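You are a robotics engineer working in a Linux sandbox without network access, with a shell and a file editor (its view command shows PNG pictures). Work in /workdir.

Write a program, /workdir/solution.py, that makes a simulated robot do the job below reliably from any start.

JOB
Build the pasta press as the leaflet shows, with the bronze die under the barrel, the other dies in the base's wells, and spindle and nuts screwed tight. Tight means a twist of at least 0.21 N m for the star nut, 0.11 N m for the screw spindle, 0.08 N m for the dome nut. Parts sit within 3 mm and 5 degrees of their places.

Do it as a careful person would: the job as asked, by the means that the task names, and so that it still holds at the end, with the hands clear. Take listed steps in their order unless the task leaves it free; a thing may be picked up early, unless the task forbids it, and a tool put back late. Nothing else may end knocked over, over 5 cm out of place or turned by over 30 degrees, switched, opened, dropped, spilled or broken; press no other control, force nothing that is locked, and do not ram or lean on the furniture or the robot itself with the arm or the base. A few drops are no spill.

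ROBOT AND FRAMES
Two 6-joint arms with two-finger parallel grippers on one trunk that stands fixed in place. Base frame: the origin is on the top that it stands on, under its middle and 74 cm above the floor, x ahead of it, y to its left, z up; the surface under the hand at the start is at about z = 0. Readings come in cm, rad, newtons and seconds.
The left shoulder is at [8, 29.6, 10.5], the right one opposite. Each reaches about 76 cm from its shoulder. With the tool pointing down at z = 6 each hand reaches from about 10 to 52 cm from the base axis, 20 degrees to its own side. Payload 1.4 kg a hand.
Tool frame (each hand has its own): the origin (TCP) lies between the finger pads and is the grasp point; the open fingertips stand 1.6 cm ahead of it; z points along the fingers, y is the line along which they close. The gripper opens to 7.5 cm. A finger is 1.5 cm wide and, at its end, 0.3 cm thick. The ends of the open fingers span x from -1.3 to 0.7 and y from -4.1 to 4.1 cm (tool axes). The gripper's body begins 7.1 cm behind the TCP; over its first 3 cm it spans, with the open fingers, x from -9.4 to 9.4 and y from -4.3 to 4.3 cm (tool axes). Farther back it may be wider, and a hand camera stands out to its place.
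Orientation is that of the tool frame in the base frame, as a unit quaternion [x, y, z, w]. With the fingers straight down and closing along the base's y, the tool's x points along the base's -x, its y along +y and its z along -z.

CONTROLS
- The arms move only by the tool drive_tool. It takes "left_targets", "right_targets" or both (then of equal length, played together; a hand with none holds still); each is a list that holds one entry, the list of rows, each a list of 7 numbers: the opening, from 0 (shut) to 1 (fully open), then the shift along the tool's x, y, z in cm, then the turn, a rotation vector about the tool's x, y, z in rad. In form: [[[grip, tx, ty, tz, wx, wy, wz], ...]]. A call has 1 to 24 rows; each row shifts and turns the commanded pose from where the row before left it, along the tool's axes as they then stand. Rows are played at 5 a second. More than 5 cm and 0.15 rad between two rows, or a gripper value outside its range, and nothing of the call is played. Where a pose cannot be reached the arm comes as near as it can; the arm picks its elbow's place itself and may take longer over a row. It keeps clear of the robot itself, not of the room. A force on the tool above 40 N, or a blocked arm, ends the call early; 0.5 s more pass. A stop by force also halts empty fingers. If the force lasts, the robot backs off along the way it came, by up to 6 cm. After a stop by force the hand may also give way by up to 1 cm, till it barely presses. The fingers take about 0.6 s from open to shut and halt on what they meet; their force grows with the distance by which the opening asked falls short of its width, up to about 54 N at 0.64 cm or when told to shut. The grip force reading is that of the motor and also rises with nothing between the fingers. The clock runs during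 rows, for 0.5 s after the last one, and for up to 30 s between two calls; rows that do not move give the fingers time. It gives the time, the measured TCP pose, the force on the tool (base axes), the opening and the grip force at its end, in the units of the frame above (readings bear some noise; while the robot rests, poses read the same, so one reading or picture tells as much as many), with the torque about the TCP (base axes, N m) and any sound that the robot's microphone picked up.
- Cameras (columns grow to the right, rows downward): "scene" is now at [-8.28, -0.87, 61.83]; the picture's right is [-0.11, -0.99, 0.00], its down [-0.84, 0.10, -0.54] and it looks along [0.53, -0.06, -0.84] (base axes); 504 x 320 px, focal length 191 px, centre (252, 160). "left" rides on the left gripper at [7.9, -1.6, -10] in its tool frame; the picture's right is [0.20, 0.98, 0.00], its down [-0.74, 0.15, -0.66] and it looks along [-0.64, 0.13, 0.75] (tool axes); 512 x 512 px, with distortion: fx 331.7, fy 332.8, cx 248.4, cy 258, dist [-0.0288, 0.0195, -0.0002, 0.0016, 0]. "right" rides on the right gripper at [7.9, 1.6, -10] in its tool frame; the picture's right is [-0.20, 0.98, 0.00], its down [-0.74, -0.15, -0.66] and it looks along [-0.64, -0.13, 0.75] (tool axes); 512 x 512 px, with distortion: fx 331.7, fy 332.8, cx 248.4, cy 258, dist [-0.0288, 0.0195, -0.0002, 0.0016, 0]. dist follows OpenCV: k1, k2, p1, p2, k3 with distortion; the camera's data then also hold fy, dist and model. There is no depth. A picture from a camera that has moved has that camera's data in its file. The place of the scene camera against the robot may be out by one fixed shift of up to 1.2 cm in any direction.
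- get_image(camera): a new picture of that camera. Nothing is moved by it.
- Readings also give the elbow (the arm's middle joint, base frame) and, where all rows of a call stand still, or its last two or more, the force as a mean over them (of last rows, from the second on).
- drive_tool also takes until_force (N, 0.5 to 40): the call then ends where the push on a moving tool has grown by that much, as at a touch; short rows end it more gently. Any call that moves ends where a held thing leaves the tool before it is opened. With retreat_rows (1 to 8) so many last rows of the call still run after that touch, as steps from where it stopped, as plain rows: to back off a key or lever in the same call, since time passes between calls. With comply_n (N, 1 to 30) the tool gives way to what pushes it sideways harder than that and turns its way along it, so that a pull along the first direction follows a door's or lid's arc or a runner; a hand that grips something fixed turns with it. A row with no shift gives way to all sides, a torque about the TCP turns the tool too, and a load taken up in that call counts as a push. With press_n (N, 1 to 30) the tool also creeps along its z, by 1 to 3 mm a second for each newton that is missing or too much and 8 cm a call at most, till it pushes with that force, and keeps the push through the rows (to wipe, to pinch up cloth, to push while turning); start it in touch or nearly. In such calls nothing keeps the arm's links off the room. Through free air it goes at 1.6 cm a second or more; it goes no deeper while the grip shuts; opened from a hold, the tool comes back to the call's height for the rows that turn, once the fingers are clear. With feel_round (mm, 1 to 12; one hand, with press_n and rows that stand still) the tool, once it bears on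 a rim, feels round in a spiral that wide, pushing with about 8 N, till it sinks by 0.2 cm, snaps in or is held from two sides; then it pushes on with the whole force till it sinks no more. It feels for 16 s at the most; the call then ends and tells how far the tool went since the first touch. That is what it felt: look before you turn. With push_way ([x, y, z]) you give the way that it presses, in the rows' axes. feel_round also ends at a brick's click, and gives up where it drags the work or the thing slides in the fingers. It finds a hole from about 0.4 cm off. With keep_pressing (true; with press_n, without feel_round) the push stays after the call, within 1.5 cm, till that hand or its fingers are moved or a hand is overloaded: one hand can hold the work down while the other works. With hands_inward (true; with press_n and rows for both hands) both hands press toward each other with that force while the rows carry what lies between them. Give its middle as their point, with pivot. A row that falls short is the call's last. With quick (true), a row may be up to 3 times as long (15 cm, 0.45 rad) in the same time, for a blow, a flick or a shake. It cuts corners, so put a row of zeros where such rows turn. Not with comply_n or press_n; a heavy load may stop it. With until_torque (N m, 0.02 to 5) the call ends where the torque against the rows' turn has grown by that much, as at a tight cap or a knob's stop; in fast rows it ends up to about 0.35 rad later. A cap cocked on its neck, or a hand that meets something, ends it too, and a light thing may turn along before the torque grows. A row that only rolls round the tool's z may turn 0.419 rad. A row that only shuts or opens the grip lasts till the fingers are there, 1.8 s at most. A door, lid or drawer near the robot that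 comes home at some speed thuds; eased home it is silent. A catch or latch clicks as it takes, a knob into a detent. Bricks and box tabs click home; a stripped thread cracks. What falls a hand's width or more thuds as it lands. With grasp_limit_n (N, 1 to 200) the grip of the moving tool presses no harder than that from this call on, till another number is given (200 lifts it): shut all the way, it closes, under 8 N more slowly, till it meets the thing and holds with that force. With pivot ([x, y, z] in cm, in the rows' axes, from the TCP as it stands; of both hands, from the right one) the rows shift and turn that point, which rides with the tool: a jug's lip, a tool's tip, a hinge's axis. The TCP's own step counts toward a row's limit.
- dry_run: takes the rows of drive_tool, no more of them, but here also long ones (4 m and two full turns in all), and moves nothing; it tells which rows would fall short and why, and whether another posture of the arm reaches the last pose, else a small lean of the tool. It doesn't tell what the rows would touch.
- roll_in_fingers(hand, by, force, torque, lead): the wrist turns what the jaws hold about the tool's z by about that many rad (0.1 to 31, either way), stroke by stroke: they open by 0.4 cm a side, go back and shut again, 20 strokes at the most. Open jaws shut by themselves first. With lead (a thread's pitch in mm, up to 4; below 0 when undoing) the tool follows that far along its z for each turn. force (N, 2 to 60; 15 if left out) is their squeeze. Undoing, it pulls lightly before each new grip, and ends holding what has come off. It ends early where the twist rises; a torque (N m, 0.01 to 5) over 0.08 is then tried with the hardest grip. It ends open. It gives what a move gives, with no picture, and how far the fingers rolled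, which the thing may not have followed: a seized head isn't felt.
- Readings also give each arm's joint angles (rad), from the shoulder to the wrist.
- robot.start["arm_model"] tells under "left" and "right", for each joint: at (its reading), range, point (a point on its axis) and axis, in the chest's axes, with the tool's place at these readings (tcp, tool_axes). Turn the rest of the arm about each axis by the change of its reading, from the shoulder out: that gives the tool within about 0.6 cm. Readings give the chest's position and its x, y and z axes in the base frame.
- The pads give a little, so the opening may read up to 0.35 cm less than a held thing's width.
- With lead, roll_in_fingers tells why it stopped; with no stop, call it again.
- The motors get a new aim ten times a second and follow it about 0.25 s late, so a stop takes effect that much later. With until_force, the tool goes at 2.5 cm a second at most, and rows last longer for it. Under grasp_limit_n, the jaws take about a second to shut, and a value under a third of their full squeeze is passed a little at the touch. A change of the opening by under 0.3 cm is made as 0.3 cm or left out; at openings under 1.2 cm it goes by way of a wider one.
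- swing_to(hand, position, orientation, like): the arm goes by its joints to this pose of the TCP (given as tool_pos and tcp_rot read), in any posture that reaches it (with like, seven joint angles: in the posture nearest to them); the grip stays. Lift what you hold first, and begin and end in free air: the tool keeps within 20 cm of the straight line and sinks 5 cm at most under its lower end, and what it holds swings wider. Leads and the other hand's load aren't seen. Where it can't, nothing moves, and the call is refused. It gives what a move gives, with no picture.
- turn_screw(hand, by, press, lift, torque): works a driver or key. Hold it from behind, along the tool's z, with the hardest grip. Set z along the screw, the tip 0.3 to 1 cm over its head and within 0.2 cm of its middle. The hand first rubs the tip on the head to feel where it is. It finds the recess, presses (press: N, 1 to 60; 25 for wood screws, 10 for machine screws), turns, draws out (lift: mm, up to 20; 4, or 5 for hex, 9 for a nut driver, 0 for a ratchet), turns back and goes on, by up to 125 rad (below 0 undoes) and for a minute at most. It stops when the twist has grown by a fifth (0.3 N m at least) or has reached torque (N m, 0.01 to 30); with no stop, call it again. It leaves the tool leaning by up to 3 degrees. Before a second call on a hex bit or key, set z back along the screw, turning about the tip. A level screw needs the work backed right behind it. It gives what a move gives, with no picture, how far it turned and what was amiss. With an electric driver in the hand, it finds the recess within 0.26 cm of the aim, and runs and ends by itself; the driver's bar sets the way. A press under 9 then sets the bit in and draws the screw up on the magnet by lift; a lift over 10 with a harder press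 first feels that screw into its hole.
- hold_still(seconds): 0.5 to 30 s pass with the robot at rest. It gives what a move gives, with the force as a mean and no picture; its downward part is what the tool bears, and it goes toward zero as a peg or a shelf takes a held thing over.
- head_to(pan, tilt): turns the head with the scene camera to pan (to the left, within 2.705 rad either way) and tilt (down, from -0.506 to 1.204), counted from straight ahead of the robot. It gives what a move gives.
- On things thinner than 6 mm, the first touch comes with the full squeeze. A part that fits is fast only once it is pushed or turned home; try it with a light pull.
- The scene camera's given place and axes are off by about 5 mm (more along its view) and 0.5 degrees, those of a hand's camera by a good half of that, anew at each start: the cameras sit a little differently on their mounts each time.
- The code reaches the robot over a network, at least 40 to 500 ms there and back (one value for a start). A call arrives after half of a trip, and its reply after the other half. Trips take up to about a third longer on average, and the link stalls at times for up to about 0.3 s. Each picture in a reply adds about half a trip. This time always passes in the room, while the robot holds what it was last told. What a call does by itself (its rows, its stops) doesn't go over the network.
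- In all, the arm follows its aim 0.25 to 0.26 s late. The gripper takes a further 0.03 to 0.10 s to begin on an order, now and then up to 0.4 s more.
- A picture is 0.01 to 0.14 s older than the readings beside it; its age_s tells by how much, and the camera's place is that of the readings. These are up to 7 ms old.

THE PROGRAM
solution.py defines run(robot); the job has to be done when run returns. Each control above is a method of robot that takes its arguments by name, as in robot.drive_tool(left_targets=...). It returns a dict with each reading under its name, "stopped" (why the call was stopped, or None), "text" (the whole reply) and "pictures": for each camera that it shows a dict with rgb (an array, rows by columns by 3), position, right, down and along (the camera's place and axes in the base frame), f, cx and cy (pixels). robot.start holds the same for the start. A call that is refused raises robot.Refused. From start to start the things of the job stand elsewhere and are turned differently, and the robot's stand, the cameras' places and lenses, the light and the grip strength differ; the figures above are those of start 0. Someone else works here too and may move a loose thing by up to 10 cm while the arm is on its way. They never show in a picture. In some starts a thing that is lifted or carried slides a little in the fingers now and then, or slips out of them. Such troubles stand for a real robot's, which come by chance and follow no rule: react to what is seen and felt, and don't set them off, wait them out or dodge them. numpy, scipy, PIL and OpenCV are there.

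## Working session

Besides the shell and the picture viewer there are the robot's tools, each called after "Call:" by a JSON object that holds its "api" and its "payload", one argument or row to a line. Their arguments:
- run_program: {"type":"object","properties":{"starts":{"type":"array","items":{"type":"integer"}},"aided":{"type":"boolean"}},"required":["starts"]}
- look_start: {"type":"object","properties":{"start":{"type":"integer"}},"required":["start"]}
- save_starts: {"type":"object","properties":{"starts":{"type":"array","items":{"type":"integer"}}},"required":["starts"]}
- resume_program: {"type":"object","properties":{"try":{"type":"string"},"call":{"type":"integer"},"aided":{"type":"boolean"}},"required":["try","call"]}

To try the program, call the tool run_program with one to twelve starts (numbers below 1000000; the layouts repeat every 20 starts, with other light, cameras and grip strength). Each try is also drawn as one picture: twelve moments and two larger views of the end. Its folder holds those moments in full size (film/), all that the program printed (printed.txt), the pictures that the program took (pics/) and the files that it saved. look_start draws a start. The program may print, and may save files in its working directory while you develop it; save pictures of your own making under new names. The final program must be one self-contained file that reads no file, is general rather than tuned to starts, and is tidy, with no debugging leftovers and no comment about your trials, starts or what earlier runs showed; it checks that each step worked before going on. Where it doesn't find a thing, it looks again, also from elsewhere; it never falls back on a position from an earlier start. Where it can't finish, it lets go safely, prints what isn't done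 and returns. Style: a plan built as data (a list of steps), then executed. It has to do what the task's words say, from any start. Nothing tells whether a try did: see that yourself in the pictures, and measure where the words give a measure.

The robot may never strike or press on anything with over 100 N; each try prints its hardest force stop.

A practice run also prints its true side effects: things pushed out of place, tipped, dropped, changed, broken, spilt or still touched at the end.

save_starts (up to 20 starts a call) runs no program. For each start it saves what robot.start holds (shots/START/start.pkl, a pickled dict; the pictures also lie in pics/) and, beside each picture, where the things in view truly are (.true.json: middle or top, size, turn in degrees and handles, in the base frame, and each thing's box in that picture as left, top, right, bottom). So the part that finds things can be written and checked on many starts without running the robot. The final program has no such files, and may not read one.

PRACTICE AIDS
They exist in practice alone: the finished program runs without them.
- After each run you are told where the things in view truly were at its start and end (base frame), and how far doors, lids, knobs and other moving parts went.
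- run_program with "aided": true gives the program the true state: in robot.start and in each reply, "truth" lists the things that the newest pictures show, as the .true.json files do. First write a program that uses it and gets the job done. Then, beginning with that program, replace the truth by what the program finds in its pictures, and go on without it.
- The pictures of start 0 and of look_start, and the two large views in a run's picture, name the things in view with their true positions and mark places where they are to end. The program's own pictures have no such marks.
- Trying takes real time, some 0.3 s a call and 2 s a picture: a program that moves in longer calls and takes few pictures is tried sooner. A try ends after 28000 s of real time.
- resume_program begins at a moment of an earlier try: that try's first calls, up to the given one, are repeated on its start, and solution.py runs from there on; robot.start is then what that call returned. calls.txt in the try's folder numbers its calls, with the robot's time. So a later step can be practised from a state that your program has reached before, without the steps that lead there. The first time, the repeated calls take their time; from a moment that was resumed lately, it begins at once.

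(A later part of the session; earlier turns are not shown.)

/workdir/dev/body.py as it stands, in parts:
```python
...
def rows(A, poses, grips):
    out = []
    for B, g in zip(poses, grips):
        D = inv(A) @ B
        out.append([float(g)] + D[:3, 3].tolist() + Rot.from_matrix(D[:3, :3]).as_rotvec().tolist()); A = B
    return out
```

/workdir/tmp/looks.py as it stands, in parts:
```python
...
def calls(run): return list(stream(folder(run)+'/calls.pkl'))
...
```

```bash
cd /workdir/tmp; cat > t9.py <<'E'
from looks import *
for run,a,b in (('032_start200',961,967),('032_start209',970,976),('032_start208',1068,1073)):
    C=calls(run); prev=None
    for nm,kw,r,n in C:
        if a<=n<=b and nm=='drive_tool':
            k=[k for k in kw if 'targets' in k][0]; h=k.split('_')[0]; rows=kw[k][0]
            print(run,n,len(rows),'dt',round(r['t']-prev,2),'w',r[h+'_grip_width'],{k:v for k,v in kw.items() if 'targ' not in k}); 
            if n in(a,a+1,a+2): print('    ',rows[:3],rows[-3:])
        if 't' in r: prev=r['t']
E
python3 t9.py
```

```text
032_start200 961 12 dt 3.8 w 4.32 {'quick': True}
     [[0.5733333333333334, -0.0, -0.0, -0.0, 0.0, -0.0, 0.0], [0.5733333333333334, 0.54, -0.52, 0.2, -0.1449, 0.0303, -0.0394], [0.5733333333333334, 0.08, -0.27, 0.16, -0.2532, 0.0019, -0.0918]] [[0.5733333333333334, -0.0, -0.0, -0.0, 0.0, 0.0, -0.0], [0.5733333333333334, 0.34, 0.43, -0.02, 0.0433, 0.035, 0.005], [0.5733333333333334, -0.07, 0.0, 0.1, 0.0294, -0.0021, 0.0109]]
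032_start200 962 1 dt 1.0 w 2.31 {}
     [[0.0, 0.05, -0.09, 0.0, 0.0034, -0.0017, 0.0029]] [[0.0, 0.05, -0.09, 0.0, 0.0034, -0.0017, 0.0029]]
032_start200 963 9 dt 2.6 w 2.31 {'quick': True, 'until_torque': 0.36}
     [[0.0, -0.2, -0.11, -0.03, 0.125, -0.0118, 0.0464], [0.0, -0.32, 0.02, -0.09, 0.2324, -0.0211, 0.0919], [0.0, -0.23, 0.18, -0.14, 0.2231, -0.0145, 0.089]] [[0.0, -0.1, 0.24, -0.08, 0.2212, -0.0118, 0.0769], [0.0, -0.18, 0.36, -0.01, 0.2139, -0.0196, 0.0727], [0.0, -0.09, 0.3, 0.03, 0.0997, -0.0124, 0.0347]]
032_start200 964 12 dt 3.3 w 4.32 {'quick': True}
032_start200 965 1 dt 1.0 w 2.31 {}
032_start200 966 9 dt 2.7 w 2.31 {'quick': True, 'until_torque': 0.36}
032_start200 967 12 dt 3.4 w 4.32 {'quick': True}
032_start209 970 12 dt 3.2 w 4.32 {'quick': True}
     [[0.5733333333333334, 0.0, -0.0, -0.0, -0.0, 0.0, -0.0], [0.5733333333333334, -0.9, -0.87, -0.03, -0.1771, 0.0213, -0.0309], [0.5733333333333334, -0.08, -0.37, 0.11, -0.2647, -0.0022, -0.0977]] [[0.5733333333333334, -0.0, -0.0, -0.0, -0.0, -0.0, 0.0], [0.5733333333333334, -1.06, 0.47, -0.24, 0.0567, 0.0117, -0.0124], [0.5733333333333334, -0.05, 0.01, -0.02, 0.0303, -0.0026, 0.0121]]
032_start209 971 1 dt 1.3 w 2.3 {}
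     [[0.0, -0.09, -0.05, 0.03, 0.0033, -0.0007, 0.0004]] [[0.0, -0.09, -0.05, 0.03, 0.0033, -0.0007, 0.0004]]
032_start209 972 10 dt 2.6 w 2.32 {'quick': True, 'until_torque': 0.36}
     [[0.0, -0.26, 0.08, -0.13, 0.1098, -0.0106, 0.043], [0.0, -0.34, 0.21, -0.21, 0.2114, -0.0152, 0.0863], [0.0, -0.24, 0.23, -0.22, 0.2072, -0.0106, 0.0854]] [[0.0, 0.1, 0.26, -0.07, 0.2067, -0.0077, 0.0721], [0.0, 0.09, 0.36, 0.04, 0.2006, -0.0154, 0.0673], [0.0, 0.1, 0.28, 0.07, 0.0941, -0.0107, 0.0314]]
032_start209 973 13 dt 3.4 w 4.32 {'quick': True}
032_start209 974 1 dt 1.2 w 2.48 {}
032_start209 975 10 dt 2.7 w 2.44 {'quick': True, 'until_torque': 0.36}
032_start209 976 13 dt 3.4 w 4.32 {'quick': True}
032_start208 1068 12 dt 3.5 w 4.26 {'quick': True}
     [[0.5733333333333334, 0.0, 0.0, 0.0, -0.0, -0.0, -0.0], [0.5733333333333334, 0.7, -0.42, 0.21, -0.1521, 0.0326, -0.0475], [0.5733333333333334, -0.02, -0.26, 0.1, -0.2384, 0.0017, -0.0879]] [[0.5733333333333334, -0.0, -0.0, 0.0, 0.0, 0.0, -0.0], [0.5733333333333334, 0.57, 0.38, 0.06, 0.0392, 0.0356, 0.0085], [0.5733333333333334, -0.06, 0.01, 0.06, 0.0294, -0.0022, 0.0108]]
032_start208 1069 1 dt 1.6 w 2.3 {}
     [[0.0, 0.02, -0.09, 0.02, 0.0043, 0.0004, 0.0018]] [[0.0, 0.02, -0.09, 0.02, 0.0043, 0.0004, 0.0018]]
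032_start208 1070 9 dt 2.8 w 2.32 {'quick': True, 'until_torque': 0.36}
     [[0.0, -0.2, -0.07, -0.03, 0.1165, -0.0118, 0.0429], [0.0, -0.35, 0.03, -0.06, 0.219, -0.0232, 0.0861], [0.0, -0.29, 0.17, -0.08, 0.2102, -0.0189, 0.0848]] [[0.0, -0.06, 0.24, -0.03, 0.2084, -0.0133, 0.0746], [0.0, -0.12, 0.38, 0.05, 0.2018, -0.0207, 0.0703], [0.0, -0.05, 0.3, 0.05, 0.0942, -0.0126, 0.0335]]
032_start208 1071 12 dt 3.5 w 4.3 {'quick': True}
032_start208 1072 1 dt 1.3 w 2.3 {}
032_start208 1073 9 dt 2.7 w 2.32 {'quick': True, 'until_torque': 0.36}
```

View /workdir/runs/032_start200/film.png

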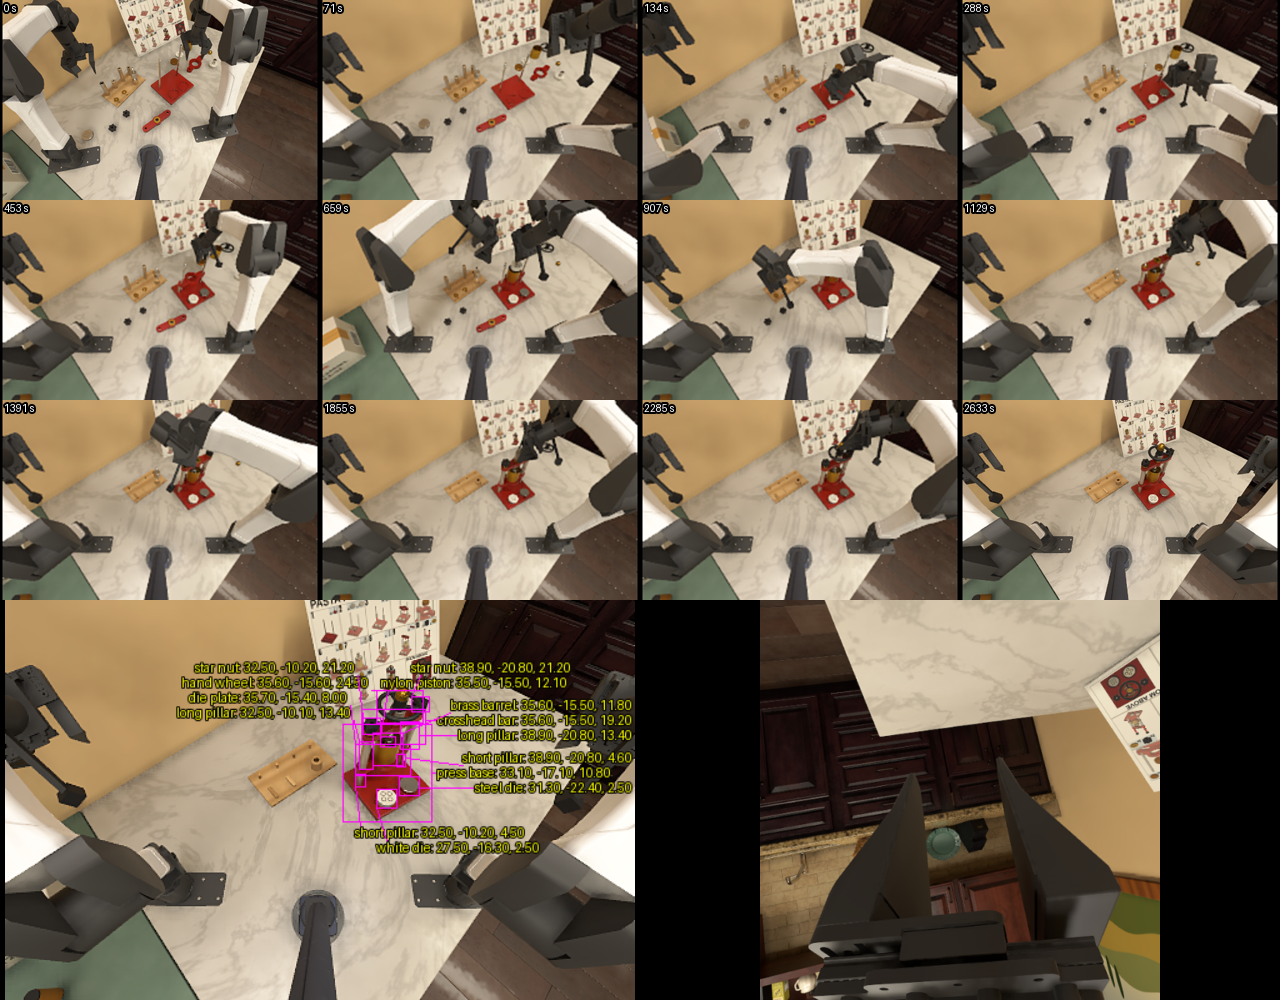

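```bash
cd /workdir; for r in 209 200; do grep "SAVED" runs/032_start$r/log.txt | cut -c1-80; echo; done; cat dev/full.py; cat dev/rig.py
```

```text
  28   96.3 SAVED 0 real 178 cpu 27
  49  139.5 SAVED 1 real 267 cpu 32
  81  208.4 SAVED 2 real 426 cpu 41
 114  272.5 SAVED 3 real 581 cpu 46
 145  337.3 SAVED 4 real 728 cpu 52
 178  409.9 SAVED 5 real 912 cpu 56
 209  479.4 SAVED 6 real 1060 cpu 68
 248  548.2 SAVED 7 real 1253 cpu 74
 280  608.9 SAVED 8 real 1386 cpu 79
 313  673.7 SAVED 9 real 1581 cpu 84
 342  728.2 SAVED 10 real 1724 cpu 89
 397  835.4 SAVED 11 real 1992 cpu 99
 426  891.2 SAVED 12 real 2140 cpu 105
 454  937.2 SAVED 13 real 2272 cpu 111
 571 1200.6 SAVED 14 real 3808 cpu 123
 713 1514.5 SAVED 15 real 5280 cpu 139
 855 1844.5 SAVED 16 real 6737 cpu 157
 895 1911.3 SAVED 17 real 6933 cpu 168
 903 1932.3 SAVED 17 real 6973 cpu 176
1044 2232.0 SAVED 18 real 8248 cpu 204

  22   79.0 SAVED 0 real 150 cpu 23
  46  126.2 SAVED 1 real 258 cpu 28
  89  209.4 SAVED 2 real 453 cpu 34
 120  280.9 SAVED 3 real 616 cpu 39
 151  351.3 SAVED 4 real 768 cpu 43
 184  418.0 SAVED 5 real 939 cpu 48
 199  466.6 SAVED 5 real 1034 cpu 54
 230  528.3 SAVED 6 real 1184 cpu 60
 270  602.8 SAVED 7 real 1460 cpu 66
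 273  611.6 SAVED 7 real 1474 cpu 67
 306  679.7 SAVED 8 real 1634 cpu 74
 339  751.2 SAVED 9 real 1824 cpu 79
 372  815.8 SAVED 10 real 1997 cpu 84
 411  890.5 SAVED 11 real 2248 cpu 91
 439  946.0 SAVED 12 real 2394 cpu 96
 467 1002.3 SAVED 13 real 2531 cpu 102
 584 1272.0 SAVED 14 real 3953 cpu 113
 703 1577.5 SAVED 14 real 5479 cpu 127
 740 1657.6 SAVED 15 real 5805 cpu 133
 891 2022.9 SAVED 16 real 7330 cpu 157
 924 2087.9 SAVED 17 real 7505 cpu 167
1074 2467.4 SAVED 17 real 9230 cpu 184
1111 2539.8 SAVED 17 real 9460 cpu 189
1151 2626.8 SAVED 18 real 9811 cpu 195

"""the whole program with logs; cfg: resume [run, call], until, skip, limit (real s), fix (code)"""
from rig import *
class Enough(Exception): pass
_do,_survey,_init,_recover=Job.do,Job.begin,Job.__init__,Job.recover
def crack(job,step):
    thing=job.world.the(step.part); stroke=job.planner.stroke(thing,job.seat(step),(0,step.short),None); arm=stroke.arm
    busy=job.arc(step,stroke,0,stroke.start-np.linspace(0,stroke.size,6)); job.go(arm,busy[0],busy,stroke.opening)
    job.swing_back(step,stroke,0); arm.follow([arm.goal],[0.0])
    for turn in np.arange(0.04,min(stroke.size,1.1),0.04):
        arm.follow(job.arc(step,stroke,0,[stroke.start-turn]*2)); log('   crack',np.degrees(turn),np.degrees(job.turned(step,stroke)),job.twist_felt(step,arm),arm.width,[t['yaw'] for t in R[0].truth if t['name']=='dome nut'])
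    arm.set_width(stroke.opening); job.world.back_off(arm)
def run(robot):
    rob,old,first,cfg=begin(robot); count=[-1]
    if 'layouts' in cfg:
        far=lambda n:sum(min([norm(T[:2,3]-tpose(t)[:2,3]) for name,T in pickle.load(open(f'/workdir/dev/layouts/full{n}.pkl','rb')) if name==NAME.get(t['name'],t['name'])],default=0) for t in robot.start['truth'])
        n=min(range(20),key=far); print('layout',n); cfg.update(cfg['layouts'].get(str(n),{}))
    def init(j,r):
        if old: j.__dict__.update(old.__dict__)
        else: _init(j,r)
        rob.job=j
    def survey(j):
        if not old: _survey(j); save(j,0)
        job=j; exec(cfg.get('fix',''))
    def do(j,step):
        count[0]+=1; k=count[0]
        if k<(first or 0) or k in cfg.get('skip',[]): return
        if k>=cfg.get('until',99) or time.time()-rob.t0>cfg.get('limit',1e9): raise Enough
        _do(j,step)
        near=(inv(j.world.the('base').pose)@j.seat(step))[:3,3]; got=true_place(rob,step.part,near)
        if got: log('TRUE',step.part,got[0],'tilt',got[1],'wanted',near)
        save(j,k+1)
        if k==cfg.get('crack'): crack(j,step)
    def recover(j,step,failures):
        save(j,count[0])
        if failures>cfg.get('patience',9) or time.time()-rob.t0>cfg.get('limit',1e9): raise Enough
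        _recover(j,step,failures)
    Job.__init__,Job.begin,Job.do,Job.recover=init,survey,do,recover
    try: press.run(rob)
    except Enough: print('enough at',count[0])
    except Exception: log(traceback.format_exc()[-1200:]); print('CRASH at',count[0],traceback.format_exc()[-200:])
    print('real',round(time.time()-rob.t0),'cpu',round(time.process_time()))
"""development rig: call counting, overlays, state pickles"""
import press, pickle, time, os, json, traceback
from press import *
np.set_printoptions(precision=2,suppress=True,linewidth=170)
NAME={'press base':'base','brass washer':'washer','crosshead bar':'crosshead','brass barrel':'barrel','nylon piston':'piston','hand wheel':'wheel','screw spindle':'spindle'}
def tpose(t):
    T=upright(*t['centre'][:2],t['foot_top_z'][0],np.radians(t['yaw']+90))
    return T@shift(x=3) if t['name']=='press base' else T
def lean(r):
    return {**r,'pictures':{c:{k:v for k,v in p.items() if k!='rgb'} for c,p in r.get('pictures',{}).items()}}
class Rob:
    def __init__(s,robot,n=0):
        s._r=robot; s.start=robot.start; s.Refused=robot.Refused; s.n=n; s.t=robot.start.get('t',0); s.last=robot.start; s.f=open('calls.pkl','wb'); s.t0=time.time(); s.known={}; s.truth=[]; s.job=None
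        pickle.dump(('start',{},robot.start,n),s.f); s.watch(robot.start)
    def watch(s,r):
        if not r.get('truth'): return
        s.truth=r['truth']; held={a.load.name for a in s.job.world.arms if a.load} if s.job else ()
        for t in r['truth']:
            name=NAME.get(t['name'],t['name']); old=s.known.setdefault(name,[]); now=np.array(t['centre']+[t['tilt']/20]); most=2 if name in('short pillar','long pillar','washer','star nut') else 1
            d=[norm(now-o) for o in old]
            if len(old)<most and min(d,default=9)>1.5: old.append(now); continue
            k=int(np.argmin(d))
            if d[k]>.45:
                if len(old)==2:
                    rest=[np.array(u['centre']+[u['tilt']/20]) for u in r['truth'] if u['name']==t['name'] and u is not t]
                    if rest and norm(rest[0]-old[k])<.45: k=1-k
                if name not in held and R[0]: log('    truth',name,old[k][:3],'->',now[:3],'tilt',t['tilt'])
                old[k]=now
    def __getattr__(s,name):
        if name.startswith('_'): raise AttributeError(name)
        f=getattr(s._r,name)
        def call(**k):
            t0=time.time(); r=f(**k); r['real']=time.time()-t0; s.n+=1; s.t=r.get('t',s.t)
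            if 't' in r: s.last=r
            s.watch(r)
            pickle.dump((name,k,lean(r),s.n),s.f); s.f.flush()
            if r.get('stopped'): log('STOPPED',r['stopped'])
            for key in r:
                if 'sound' in key or 'heard' in key or 'out of reach' in key: log('NOTE',key,r[key])
            return r
        return call
R=[None]
def fmt(a):
    if isinstance(a,(float,np.floating)): return f'{a:.2f}'
    if isinstance(a,np.ndarray) and a.shape==(6,): return '['+' '.join(f'{10*x:.1f}' for x in a[:3])+' mm '+' '.join(f'{np.degrees(x):.1f}' for x in a[3:])+' deg]'
    return str(a)
LOGF=[None]
def log(*a):
    if LOGF[0] is None: LOGF[0]=open('log.txt','w')
    print(f'{R[0].n:4d} {R[0].t:6.1f}',*[fmt(x) for x in a],file=LOGF[0],flush=True)
press.log=log
_study=World.study; _view=View.__init__
def view_init(v,picture,camera): _view(v,picture,camera); v.n=R[0].n if R[0] else 0
View.__init__=view_init
def study(w,views,things,suspect=None):
    before={t:t.middle-views[0].eye for t in things}
    sh=_study(w,views,things,suspect)
    cams=[next((a.name for a in w.arms if a.camera is view.camera),'scene') for view in views]
    log('   look',*cams,'; '.join(f'{t.name} {s:.2f} d{10*norm(t.middle-views[0].camera.pose[:3,3]-before[t]):.1f}' for t,s in sh.items() if s is not None))
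    rob=w.robot; w.robot=None; pairs=[a.pairs for a in w.arms]
    for a in w.arms: a.robot=None; a.pairs=[]
    with open('looks.pkl','ab') as f:
        cov=w.belief.covariance; poses=[view.camera.pose for view in views]; w.belief.covariance=None
        for cam,view,T in zip(cams,views,poses): pickle.dump((view.n,cam,T,w,[sh.get(t) for t in w.things]),f)
    w.belief.covariance=cov; w.robot=rob
    for a,p in zip(w.arms,pairs): a.robot=rob; a.pairs=p
    return sh
World.study=study
def set_robot(job,robot):
    job.world.robot=robot
    for a in job.world.arms: a.robot=robot
def save(job,tag):
    rob=job.world.robot; set_robot(job,None); os.makedirs('st',exist_ok=True)
    pickle.dump((job,tag),open(f'st/{rob.n}.pkl','wb')); set_robot(job,rob); log('SAVED',tag,'real',round(time.time()-rob.t0),'cpu',round(time.process_time()))
def true_place(rob,name,near):
    """the true pose of a thing in the true base's frame, nearest to a place in that frame"""
    b=[t for t in rob.truth if t['name']=='press base']
    ts=[t for t in rob.truth if NAME.get(t['name'],t['name'])==name]
    if b and ts: rob.base=tpose(b[0])
    if not ts or not hasattr(rob,'base'): return None
    t=min(ts,key=lambda t:norm((inv(rob.base)@tpose(t))[:3,3]-near))
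    return (inv(rob.base)@tpose(t))[:3,3],t['tilt'],t['yaw']
def begin(robot):
    """returns rob, job or None, tag"""
    cfg=json.load(open('/workdir/dev/cfg.json'))
    if cfg.get('resume'):
        run,n=cfg['resume']; job,tag=pickle.load(open(f'/workdir/runs/{run}/st/{n}.pkl','rb'))
        R[0]=Rob(robot,n); set_robot(job,R[0]); return R[0],job,tag,cfg
    R[0]=Rob(robot); return R[0],None,None,cfg
```

```bash
cd /workdir; F='approach\|travel\|option\|sight\|look\|slack'; sed -n '574,834p' runs/032_start209/log.txt | grep -v "$F" | cut -c1-150
```

```text
 454  937.2 STEP 13 star nut
 454  937.2 grasp left 1.28 35 False
 464  958.6 gripped 2.78 off [-0.4 -0.8 0.1 mm -0.0 -0.1 -0.1 deg]
 478  990.1 miss [-0.2 0.2 -0.3 mm -0.1 -0.2 0.3 deg] sd [0.3 0.2 0.2 mm 0.3 0.3 0.5 deg]
 479  993.2 in 0.25
 481  993.2 seen [-0.1 0.5 2.5 mm -0.4 -0.6 0.4 deg]
 482  995.4 down [-0.3 0.6 0.5 mm 0.3 0.2 0.2 deg]
 486 1000.3 started [0.03 0.74 0.  ]
 486 1000.3 stroke left 40.00 108.27
 494 1024.1    turned 0 False 105.38 0.68 0.14
 497 1030.3    turned 1 False 105.99 0.64 0.11
 500 1036.6    turned 2 False 105.39 0.61 0.16
 503 1043.2    turned 3 False 107.16 0.57 0.15
 506 1050.4    turned 4 False 105.46 0.53 0.12
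 509 1057.3    turned 5 False 106.51 0.50 0.13
 513 1065.1    turned 6 False 105.04 0.46 0.15
 516 1071.9    turned 7 False 105.86 0.42 0.12
 519 1078.2    turned 8 False 105.24 0.39 0.06
 522 1084.4    turned 9 False 105.84 0.35 0.12
 525 1091.2    turned 10 False 105.16 0.31 0.09
 528 1098.2    turned 11 False 107.27 0.28 0.15
 532 1105.8    turned 12 False 105.74 0.24 0.14
 535 1112.7    turned 13 False 106.19 0.20 0.11
 538 1119.5    turned 14 False 107.36 0.17 0.13
 541 1126.2    turned 15 False 105.98 0.13 0.12
 544 1133.0    turned 16 False 106.43 0.09 0.11
 547 1142.5    turned 17 False 107.40 0.05 0.10
 551 1152.5    turned 18 False 107.15 0.02 0.13
 554 1162.3    turned 19 False 107.08 -0.02 0.14
 557 1171.8    turned 20 False 107.51 -0.06 0.11
 560 1182.8    turned 21 False 107.49 -0.09 0.13
 563 1192.4 STOPPED stopped in row 20 (left hand): the torque grew by the amount asked; the commanded pose is now the measured one
 563 1192.4    turned 22 True 104.37 -0.13 -0.20
 564 1193.4    more -0.05 0.06 0.12
 565 1194.3    more 0.25 0.28 0.12
 566 1195.3    more 0.75 0.55 0.12
 567 1196.2    more 1.78 0.52 0.12
 571 1200.6 check [0.03 0.02 0.  ] -0.17
 571 1200.6 SAVED 14 real 3808 cpu 123
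 571 1200.6 STEP 14 star nut
 571 1200.6 grasp left 1.03 -10 True
 580 1220.5 gripped 2.78 off [-1.5 -0.5 0.0 mm -0.0 -0.3 0.0 deg]
 589 1242.5 grasp left 1.18 40 False
 598 1263.2 gripped 2.78 off [-1.0 0.2 -0.0 mm -0.1 -0.3 -0.0 deg]
 610 1285.6 miss [0.5 -0.6 0.3 mm 0.2 -0.2 0.3 deg] sd [0.3 0.2 0.2 mm 0.3 0.3 0.5 deg]
 611 1288.9 in 0.24
 613 1288.9 seen [0.0 0.2 2.5 mm 0.3 -0.4 0.4 deg]
 614 1291.3 down [-0.5 0.0 0.5 mm 0.0 0.3 -0.7 deg]
 618 1297.4 started [0.02 0.73 0.  ]
 618 1297.4 stroke left 40.00 96.27
 624 1314.6    turned 0 False 94.05 0.68 0.12
 627 1321.2    turned 1 False 94.30 0.65 0.08
 630 1328.3    turned 2 False 94.45 0.61 0.09
 633 1334.6    turned 3 False 94.43 0.58 0.01
 636 1341.6    turned 4 False 94.20 0.55 0.18
 639 1348.8    turned 5 False 93.97 0.52 0.07
 643 1356.1    turned 6 False 94.49 0.48 0.11
 646 1362.9    turned 7 False 93.16 0.45 0.13
 649 1369.0    turned 8 False 94.20 0.42 0.12
 652 1375.6    turned 9 False 94.16 0.39 0.08
 655 1382.8    turned 10 False 94.93 0.35 0.12
 658 1389.5    turned 11 False 94.40 0.32 0.10
 662 1397.3    turned 12 False 94.36 0.29 0.08
 665 1404.3    turned 13 False 94.29 0.25 0.09
 668 1411.3    turned 14 False 94.59 0.22 0.12
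 671 1418.4    turned 15 False 94.62 0.19 0.12
 674 1425.4    turned 16 False 93.69 0.16 0.11
 677 1432.1    turned 17 False 94.01 0.12 0.16
 681 1438.9    turned 18 False 94.07 0.09 0.15
 684 1446.8    turned 19 False 95.34 0.06 0.12
 687 1455.1    turned 20 False 95.70 0.03 0.10
 690 1464.0    turned 21 False 94.97 -0.01 0.12
 693 1472.5    turned 22 False 95.43 -0.04 0.13
 696 1480.8    turned 23 False 95.50 -0.07 0.10
 700 1490.4    turned 24 False 95.50 -0.11 0.10
 703 1499.2    turned 25 False 95.06 -0.14 0.20
 706 1507.0 STOPPED stopped in row 9 (left hand): the torque grew by the amount asked; the commanded pose is now the measured one
 706 1507.0    turned 26 True 43.56 -0.17 -0.27
 707 1507.9    more -0.27 0.16 0.12
 708 1508.9    more 0.33 0.53 0.12
 709 1509.8    more 1.58 0.55 0.12
 713 1514.5 check [0.02 0.03 0.  ] -0.19
 713 1514.5 SAVED 15 real 5280 cpu 139
 713 1514.5 STEP 15 spindle
 713 1514.5 grasp left 1.12 50 False
 721 1529.4 gripped 3.13 off [-1.3 -0.2 0.1 mm -0.0 -0.0 -0.0 deg]
 737 1563.0 miss [-1.0 -1.4 -0.6 mm -0.2 0.7 -0.1 deg] sd [0.3 0.3 0.2 mm 0.2 0.2 0.8 deg]
 741 1569.3 miss [-0.6 0.6 0.0 mm -0.1 0.3 -0.0 deg] sd [0.2 0.2 0.2 mm 0.1 0.2 0.8 deg]
 742 1572.9 in -0.04
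 744 1572.9 seen [0.2 -0.5 -0.2 mm -0.6 0.9 0.2 deg]
 746 1578.3 down [0.6 -0.6 0.1 mm -0.4 -0.3 -0.4 deg]
 750 1583.3 started [0.02 1.08 0.  ]
 750 1583.3 stroke left 50.00 102.27
 757 1607.3    turned 0 False 100.64 1.05 0.07
 760 1614.5    turned 1 False 100.71 1.00 0.07
 763 1621.7    turned 2 False 101.45 0.95 0.10
 766 1628.4    turned 3 False 101.07 0.91 0.10
 769 1635.8    turned 4 False 100.96 0.86 0.10
 772 1643.3    turned 5 False 100.78 0.81 0.10
 776 1651.5    turned 6 False 101.10 0.76 0.11
 779 1658.8    turned 7 False 100.81 0.71 0.07
 782 1665.4    turned 8 False 101.11 0.66 0.09
 785 1672.3    turned 9 False 100.99 0.61 0.09
 788 1679.5    turned 10 False 100.92 0.56 0.10
 791 1686.9    turned 11 False 101.10 0.51 0.10
 795 1695.3    turned 12 False 102.01 0.46 0.11
 798 1702.5    turned 13 False 100.88 0.41 0.09
 801 1709.5    turned 14 False 101.28 0.36 0.10
 804 1716.2    turned 15 False 100.85 0.32 0.10
 807 1723.4    turned 16 False 100.92 0.27 0.09
 810 1730.1    turned 17 False 100.91 0.22 0.10
 814 1737.8    turned 18 False 100.59 0.17 0.07
 817 1744.8    turned 19 False 101.47 0.12 0.08
 820 1754.2    turned 20 False 101.73 0.07 0.14
 823 1763.5    turned 21 False 101.65 0.02 0.12
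 826 1772.2    turned 22 False 102.20 -0.03 0.10
 829 1781.4    turned 23 False 102.27 -0.08 0.11
 833 1791.5    turned 24 False 101.63 -0.13 0.10
 836 1800.2    turned 25 False 102.03 -0.18 0.12
 839 1809.4    turned 26 False 101.74 -0.23 0.09
 842 1818.1    turned 27 False 101.88 -0.28 0.10
 845 1827.3    turned 28 False 101.63 -0.33 0.11
 848 1835.6 STOPPED stopped in row 13 (left hand): the torque grew by the amount asked; the commanded pose is now the measured one
 848 1835.6    turned 29 True 66.76 -0.38 -0.29
 849 1836.6    more -0.39 0.00 0.10
 850 1837.5    more -0.02 0.38 0.10
 851 1838.5    more 0.85 0.90 0.10
 855 1844.5 check [0.03 0.03 0.  ] -0.41
 855 1844.5 SAVED 16 real 6737 cpu 157
 855 1844.5 STEP 16 wheel
 855 1844.5 grasp right 0.63 47 False
 865 1860.3 gripped 2.46 off [0.1 0.0 0.1 mm -0.1 -0.2 0.1 deg]
 879 1890.2 miss [-2.6 -1.4 -2.6 mm -0.2 0.6 -0.1 deg] sd [0.3 0.3 0.2 mm 0.2 0.2 0.8 deg]
 883 1896.5 miss [-1.1 0.2 -1.0 mm 0.1 0.3 0.1 deg] sd [0.2 0.2 0.2 mm 0.1 0.1 0.8 deg]
 886 1900.4 miss [0.1 -1.1 0.5 mm 0.3 0.1 -0.3 deg] sd [0.2 0.2 0.2 mm 0.1 0.1 0.8 deg]
 887 1903.9 in -0.07
 889 1903.9 seen [-0.2 -0.8 -1.0 mm 0.1 0.1 -0.4 deg]
 891 1908.6 down [0.5 0.3 1.6 mm 0.4 -0.7 -0.4 deg]
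 895 1911.3 check [0.04 0.07 0.  ]
 895 1911.3 SAVED 17 real 6933 cpu 168
 895 1911.3 STEP 17 dome nut
```

```bash
cd /workdir/tmp; cat > t9.py <<'E'
from looks import *
for run,a,b in (('032_start209',515,524),('032_start209',548,558),('032_start209',780,790),('032_start209',990,998),('032_start200',1000,1006)):
    C=calls(run); prev=None
    for nm,kw,r,n in C:
        if a<=n<=b:
            k=[k for k in kw if 'targets' in k]
            print(run,n,nm,len(kw[k[0]][0]) if k else '','dt',round(r['t']-prev,2) if 't' in r else '','real',round(r['real'],1),{k:v for k,v in kw.items() if 'targ' not in k})
        if 't' in r: prev=r['t']
    print()
E
python3 t9.py; grep -n "turned\|truth" ../runs/029_start143/log.txt | sed -n 1,60p | cut -c1-150
```

```text
032_start209 515 drive_tool 1 dt 1.2 real 6.8 {}
032_start209 516 drive_tool 9 dt 2.4 real 13.3 {'quick': True, 'until_torque': 0.36}
032_start209 517 drive_tool 12 dt 3.1 real 13.9 {'quick': True}
032_start209 518 drive_tool 1 dt 0.8 real 4.5 {}
032_start209 519 drive_tool 9 dt 2.4 real 23.0 {'quick': True, 'until_torque': 0.36}
032_start209 520 drive_tool 12 dt 3.1 real 18.2 {'quick': True}
032_start209 521 drive_tool 1 dt 0.8 real 4.9 {}
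032_start209 522 drive_tool 9 dt 2.3 real 23.1 {'quick': True, 'until_torque': 0.36}
032_start209 523 drive_tool 12 dt 3.2 real 17.3 {'quick': True}
032_start209 524 drive_tool 1 dt 1.3 real 9.9 {}

032_start209 548 get_image  dt  real 2.0 {'camera': 'left'}
032_start209 549 drive_tool 12 dt 4.2 real 28.1 {'quick': True}
032_start209 550 drive_tool 1 dt 1.2 real 10.3 {}
032_start209 551 drive_tool 20 dt 4.6 real 42.8 {'quick': False, 'until_torque': 0.24}
032_start209 552 drive_tool 12 dt 3.6 real 20.6 {'quick': True}
032_start209 553 drive_tool 1 dt 1.2 real 8.9 {}
032_start209 554 drive_tool 20 dt 5.0 real 51.1 {'quick': False, 'until_torque': 0.24}
032_start209 555 drive_tool 12 dt 3.6 real 21.6 {'quick': True}
032_start209 556 drive_tool 1 dt 1.3 real 9.0 {}
032_start209 557 drive_tool 20 dt 4.6 real 43.2 {'quick': False, 'until_torque': 0.24}
032_start209 558 drive_tool 12 dt 3.6 real 21.2 {'quick': True}

032_start209 780 drive_tool 12 dt 3.5 real 9.8 {'quick': True}
032_start209 781 drive_tool 1 dt 0.8 real 3.2 {}
032_start209 782 drive_tool 9 dt 2.3 real 13.3 {'quick': True, 'until_torque': 0.36}
032_start209 783 drive_tool 12 dt 3.6 real 12.6 {'quick': True}
032_start209 784 drive_tool 1 dt 1.0 real 3.8 {}
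032_start209 785 drive_tool 9 dt 2.3 real 14.6 {'quick': True, 'until_torque': 0.36}
032_start209 786 drive_tool 12 dt 3.6 real 13.4 {'quick': True}
032_start209 787 drive_tool 1 dt 1.3 real 5.7 {}
032_start209 788 drive_tool 9 dt 2.3 real 14.3 {'quick': True, 'until_torque': 0.36}
032_start209 789 drive_tool 12 dt 3.8 real 18.2 {'quick': True}
032_start209 790 drive_tool 1 dt 1.3 real 4.9 {}

032_start209 990 drive_tool 1 dt 0.9 real 4.6 {}
032_start209 991 drive_tool 10 dt 2.7 real 19.3 {'quick': True, 'until_torque': 0.36}
032_start209 992 drive_tool 13 dt 3.3 real 17.2 {'quick': True}
032_start209 993 drive_tool 1 dt 0.8 real 3.2 {}
032_start209 994 drive_tool 10 dt 2.6 real 20.3 {'quick': True, 'until_torque': 0.36}
032_start209 995 drive_tool 12 dt 3.1 real 16.5 {'quick': True}
032_start209 996 drive_tool 1 dt 1.3 real 6.7 {}
032_start209 997 drive_tool 10 dt 2.5 real 16.6 {'quick': True, 'until_torque': 0.36}
032_start209 998 drive_tool 13 dt 3.4 real 16.1 {'quick': True}

032_start200 1000 drive_tool 1 dt 1.4 real 6.7 {}
032_start200 1001 drive_tool 9 dt 2.8 real 17.9 {'quick': True, 'until_torque': 0.36}
032_start200 1002 drive_tool 12 dt 3.4 real 14.8 {'quick': True}
032_start200 1003 drive_tool 1 dt 1.4 real 5.4 {}
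032_start200 1004 drive_tool 9 dt 2.6 real 16.4 {'quick': True, 'until_torque': 0.36}
032_start200 1005 drive_tool 12 dt 3.4 real 14.0 {'quick': True}
032_start200 1006 drive_tool 1 dt 1.5 real 6.8 {}

370: 245  550.4     truth barrel [30.6  7.9 12.3] -> [30.6  7.9 11.8] tilt 0
531: 434  912.1     truth washer [30.6  1.7 20.9] -> [30.6  1.7 20. ] tilt 0
555: 460  957.5     truth washer [30.6 14.1 20.8] -> [30.5 14.1 20. ] tilt 0
586: 498 1037.1    turned 0 False 118.09 0.68 0.18
587: 501 1044.5    turned 1 False 118.79 0.64 0.14
588: 504 1052.0    turned 2 False 119.45 0.60 0.16
589: 507 1059.8    turned 3 False 118.62 0.56 0.12
590: 510 1068.2    turned 4 False 119.04 0.52 0.16
591: 513 1076.1    turned 5 False 118.95 0.47 0.09
593: 517 1084.2    turned 6 False 119.83 0.43 0.14
594: 520 1092.1    turned 7 False 119.06 0.39 0.14
595: 523 1099.9    turned 8 False 118.85 0.35 0.09
596: 526 1107.3    turned 9 False 119.58 0.31 0.13
597: 529 1114.7    turned 10 False 118.86 0.27 0.14
598: 532 1122.1    turned 11 False 118.82 0.23 0.12
600: 536 1130.6     truth star nut [30.7  1.7 21.9] -> [30.7  1.7 21.4] tilt 0
601: 536 1130.6    turned 12 False 118.74 0.18 0.10
602: 539 1137.9    turned 13 False 118.31 0.14 0.09
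603: 542 1145.9    turned 14 False 118.52 0.10 0.11
604: 545 1155.6    turned 15 False 120.42 0.06 0.12
605: 548 1165.9    turned 16 False 120.41 0.02 0.12
606: 551 1176.5    turned 17 False 119.94 -0.02 0.11
608: 555 1188.1    turned 18 False 120.16 -0.06 0.12
609: 558 1197.8    turned 19 False 120.26 -0.11 0.11
611: 561 1206.2    turned 20 True 51.38 -0.15 -0.18
```

```bash
cd /workdir; grep -n "TRUE\|check\|started\|STEP" runs/031_start162/log.txt | cut -c1-160; grep -c turned runs/031_start162/log.txt; grep "turned" runs/031_start162/log.txt | tail -4; cd tmp; cat > t9.py <<'E'
from looks import *
C=calls('031_start162')
for nm,kw,r,n in C[::-1]:
    if r.get('truth') and any(t['name']=='dome nut' for t in r['truth']):
        for t in r['truth']:
            if t['name'] in('dome nut','hand wheel','screw spindle'): print(n,t)
        break
# turn of the dome nut by call
last=None
for nm,kw,r,n in C:
    for t in r.get('truth') or []:
        if t['name']=='dome nut' and t['centre'][2]>10:
            k=[k for k in kw if 'targets' in k]
            print(n,nm[:5],len(kw[k[0]][0]) if k else '',t['centre'],t['yaw'],end=' | ')
E
python3 t9.py | cut -c1-6000
```

```text
247:  26  107.9 STEP 0 white die
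248:  26  107.9 STEP 1 steel die
249:  26  107.9 STEP 2 short pillar
333: 113  316.0 check [0.01 0.01 0.  ]
334: 113  316.0 TRUE short pillar [ 0.02 -6.2   1.8 ] tilt 0 wanted [ 0.  -6.2  1.8]
336: 113  316.0 STEP 3 short pillar
368: 153  406.3 check [ 0.04 -0.01  0.  ]
369: 153  406.3 TRUE short pillar [-0.01  6.11  1.8 ] tilt 0 wanted [0.  6.2 1.8]
371: 153  406.3 STEP 4 die plate
395: 187  487.3 check [0.02 0.   0.  ]
396: 187  487.3 TRUE die plate [0.  0.  7.3] tilt 0 wanted [0.  0.  7.3]
398: 187  487.3 STEP 5 bronze die
399: 187  487.3 STEP 6 barrel
400: 187  487.3 STEP 7 piston
401: 187  487.3 STEP 8 long pillar
423: 216  556.2 check [ 0.05 -0.06  0.01]
424: 216  556.2 TRUE long pillar [ 0.12 -6.19  8.7 ] tilt 0 wanted [ 0.  -6.2  8.7]
426: 216  556.2 STEP 9 long pillar
449: 246  619.1 check [ 0.05 -0.03  0.  ]
450: 246  619.1 TRUE long pillar [-0.01  6.21  8.7 ] tilt 0 wanted [0.  6.2 8.7]
452: 246  619.1 STEP 10 crosshead
498: 308  771.6 check [0.03 0.   0.  ]
499: 308  771.6 TRUE crosshead [ 0.   0.  18.2] tilt 0 wanted [ 0.   0.  18.2]
501: 308  771.6 STEP 11 washer
502: 308  771.6 STEP 12 washer
503: 308  771.6 STEP 13 star nut
504: 308  771.6 STEP 14 star nut
505: 308  771.6 STEP 15 spindle
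552: 351  869.0 started [0.02 1.07 0.  ]
588: 435 1090.4 check [0.01 0.   0.  ] -0.22
590: 435 1090.4 STEP 16 wheel
634: 473 1172.2 check [0.04 0.08 0.  ]
635: 473 1172.2 TRUE wheel [ 0.   0.  23.3] tilt 0 wanted [ 0.08  0.02 23.2 ]
637: 473 1172.2 STEP 17 dome nut
669: 511 1262.9 started [0.01 0.86 0.  ]
707: 594 1466.0 check [0.01 0.09 0.  ] 0.15
46
 579 1435.5    turned 19 False 107.97 0.27 0.12
 582 1443.1    turned 20 False 107.39 0.24 0.10
 585 1450.6    turned 21 False 107.61 0.21 0.11
 588 1458.2    turned 22 True 101.49 0.18 0.06
```

```bash
cd /workdir/tmp; cat zoom.py; grep -n "look" ../runs/032_start200/log.txt | awk -F: '$1>865' | head -14 | cut -c1-160
```

```text
from looks import *
a=sys.argv; name=a[3]; half=int(a[4]) if len(a)>4 else 70; z=float(a[5]) if len(a)>5 else 0; tiles=[]
for n,(cam,v,w,sh) in views(a[1],eval(a[2])).items():
    ts=[t for t in w.inventory if t.name==name]; t=next((t for t in ts if t.parent in w.arms),min(ts,key=lambda t:norm(v.project(t.middle)-256)+999*t.mounted))
    tiles.append(tile(n,cam,v,w,sh,v.project(apply(t.pose,[0,0,z])),half,400,t,len(a)<7))
sheet(tiles)
868: 926 2095.6    look right leaflet 0.96 d1.5; dome nut 0.77 d2.0
869: 929 2099.1    look right leaflet 0.97 d0.5; dome nut 0.82 d1.0
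874: 937 2116.0    look right left base 0.60 d1.1; crosshead 0.93 d1.1; wheel 0.62 d0.8; star nut 0.86 d1.2; star nut 0.82 d1.1; spindle 0.85 d1.0; washer 0.79 
879: 941 2123.7    look right left base 0.62 d0.4; crosshead 0.88 d0.4; wheel 0.65 d0.3; star nut 0.82 d0.4; star nut 0.80 d0.3; spindle 0.87 d0.3; washer 0.82 
882: 944 2128.0    look right left base 0.66 d0.4; crosshead 0.88 d0.4; wheel 0.64 d0.3; star nut 0.86 d0.4; star nut 0.84 d0.4; spindle 0.84 d0.4; washer 0.73 
887: 949 2136.7    look right left base 0.64 d1.2; crosshead 0.90 d1.3; wheel 0.63 d1.2; star nut 0.85 d1.3; star nut 0.68 d1.2; spindle 0.82 d1.2; washer 0.78 
892: 954 2159.1    look right base 0.64 d1.4; crosshead 0.79 d1.4; wheel 0.43 d1.4; star nut 0.86 d1.4; star nut 0.83 d1.4; spindle 0.87 d1.4; washer 0.68 d1.4
899: 973 2204.2    look right base 0.58 d0.6; crosshead 0.82 d0.6; wheel 0.40 d0.6; star nut 0.88 d0.7; star nut 0.54 d0.6; spindle 0.84 d0.6; washer 0.79 d0.6;
906: 992 2249.5    look right base 0.60 d0.6; crosshead 0.74 d0.6; wheel 0.57 d0.7; star nut 0.87 d0.7; star nut 0.54 d0.6; spindle 0.84 d0.6; washer 0.76 d0.6;
913:1011 2295.0    look right base 0.65 d0.5; crosshead 0.76 d0.5; wheel 0.64 d0.6; star nut 0.87 d0.5; star nut 0.54 d0.6; spindle 0.75 d0.5; washer 0.76 d0.6;
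920:1030 2340.9    look right base 0.64 d1.2; crosshead 0.75 d1.2; wheel 0.59 d1.2; star nut 0.86 d1.2; star nut 0.57 d1.2; spindle 0.82 d1.2; washer 0.79 d1.2;
927:1049 2394.2    look right base 0.66 d1.4; crosshead 0.70 d1.4; wheel 0.62 d1.4; star nut 0.89 d1.4; star nut 0.53 d1.4; spindle 0.86 d1.4; washer 0.88 d1.4;
934:1068 2451.7    look right base 0.62 d0.6; crosshead 0.71 d0.6; wheel 0.56 d0.6; star nut 0.83 d0.6; star nut 0.55 d0.6; spindle 0.87 d0.6; washer 0.79 d0.6;
936:1074 2467.4    look right base 0.59 d0.6; crosshead 0.78 d0.6; wheel 0.44 d0.6; star nut 0.87 d0.6; star nut 0.59 d0.6; spindle 0.84 d0.6; washer 0.76 d0.6;
```

```bash
cd /workdir/tmp; python3 zoom.py 032_start200 "[929,943,944,948,949,973,992,1074]" "dome nut" 70 1 x
```

```text
(no output)
```

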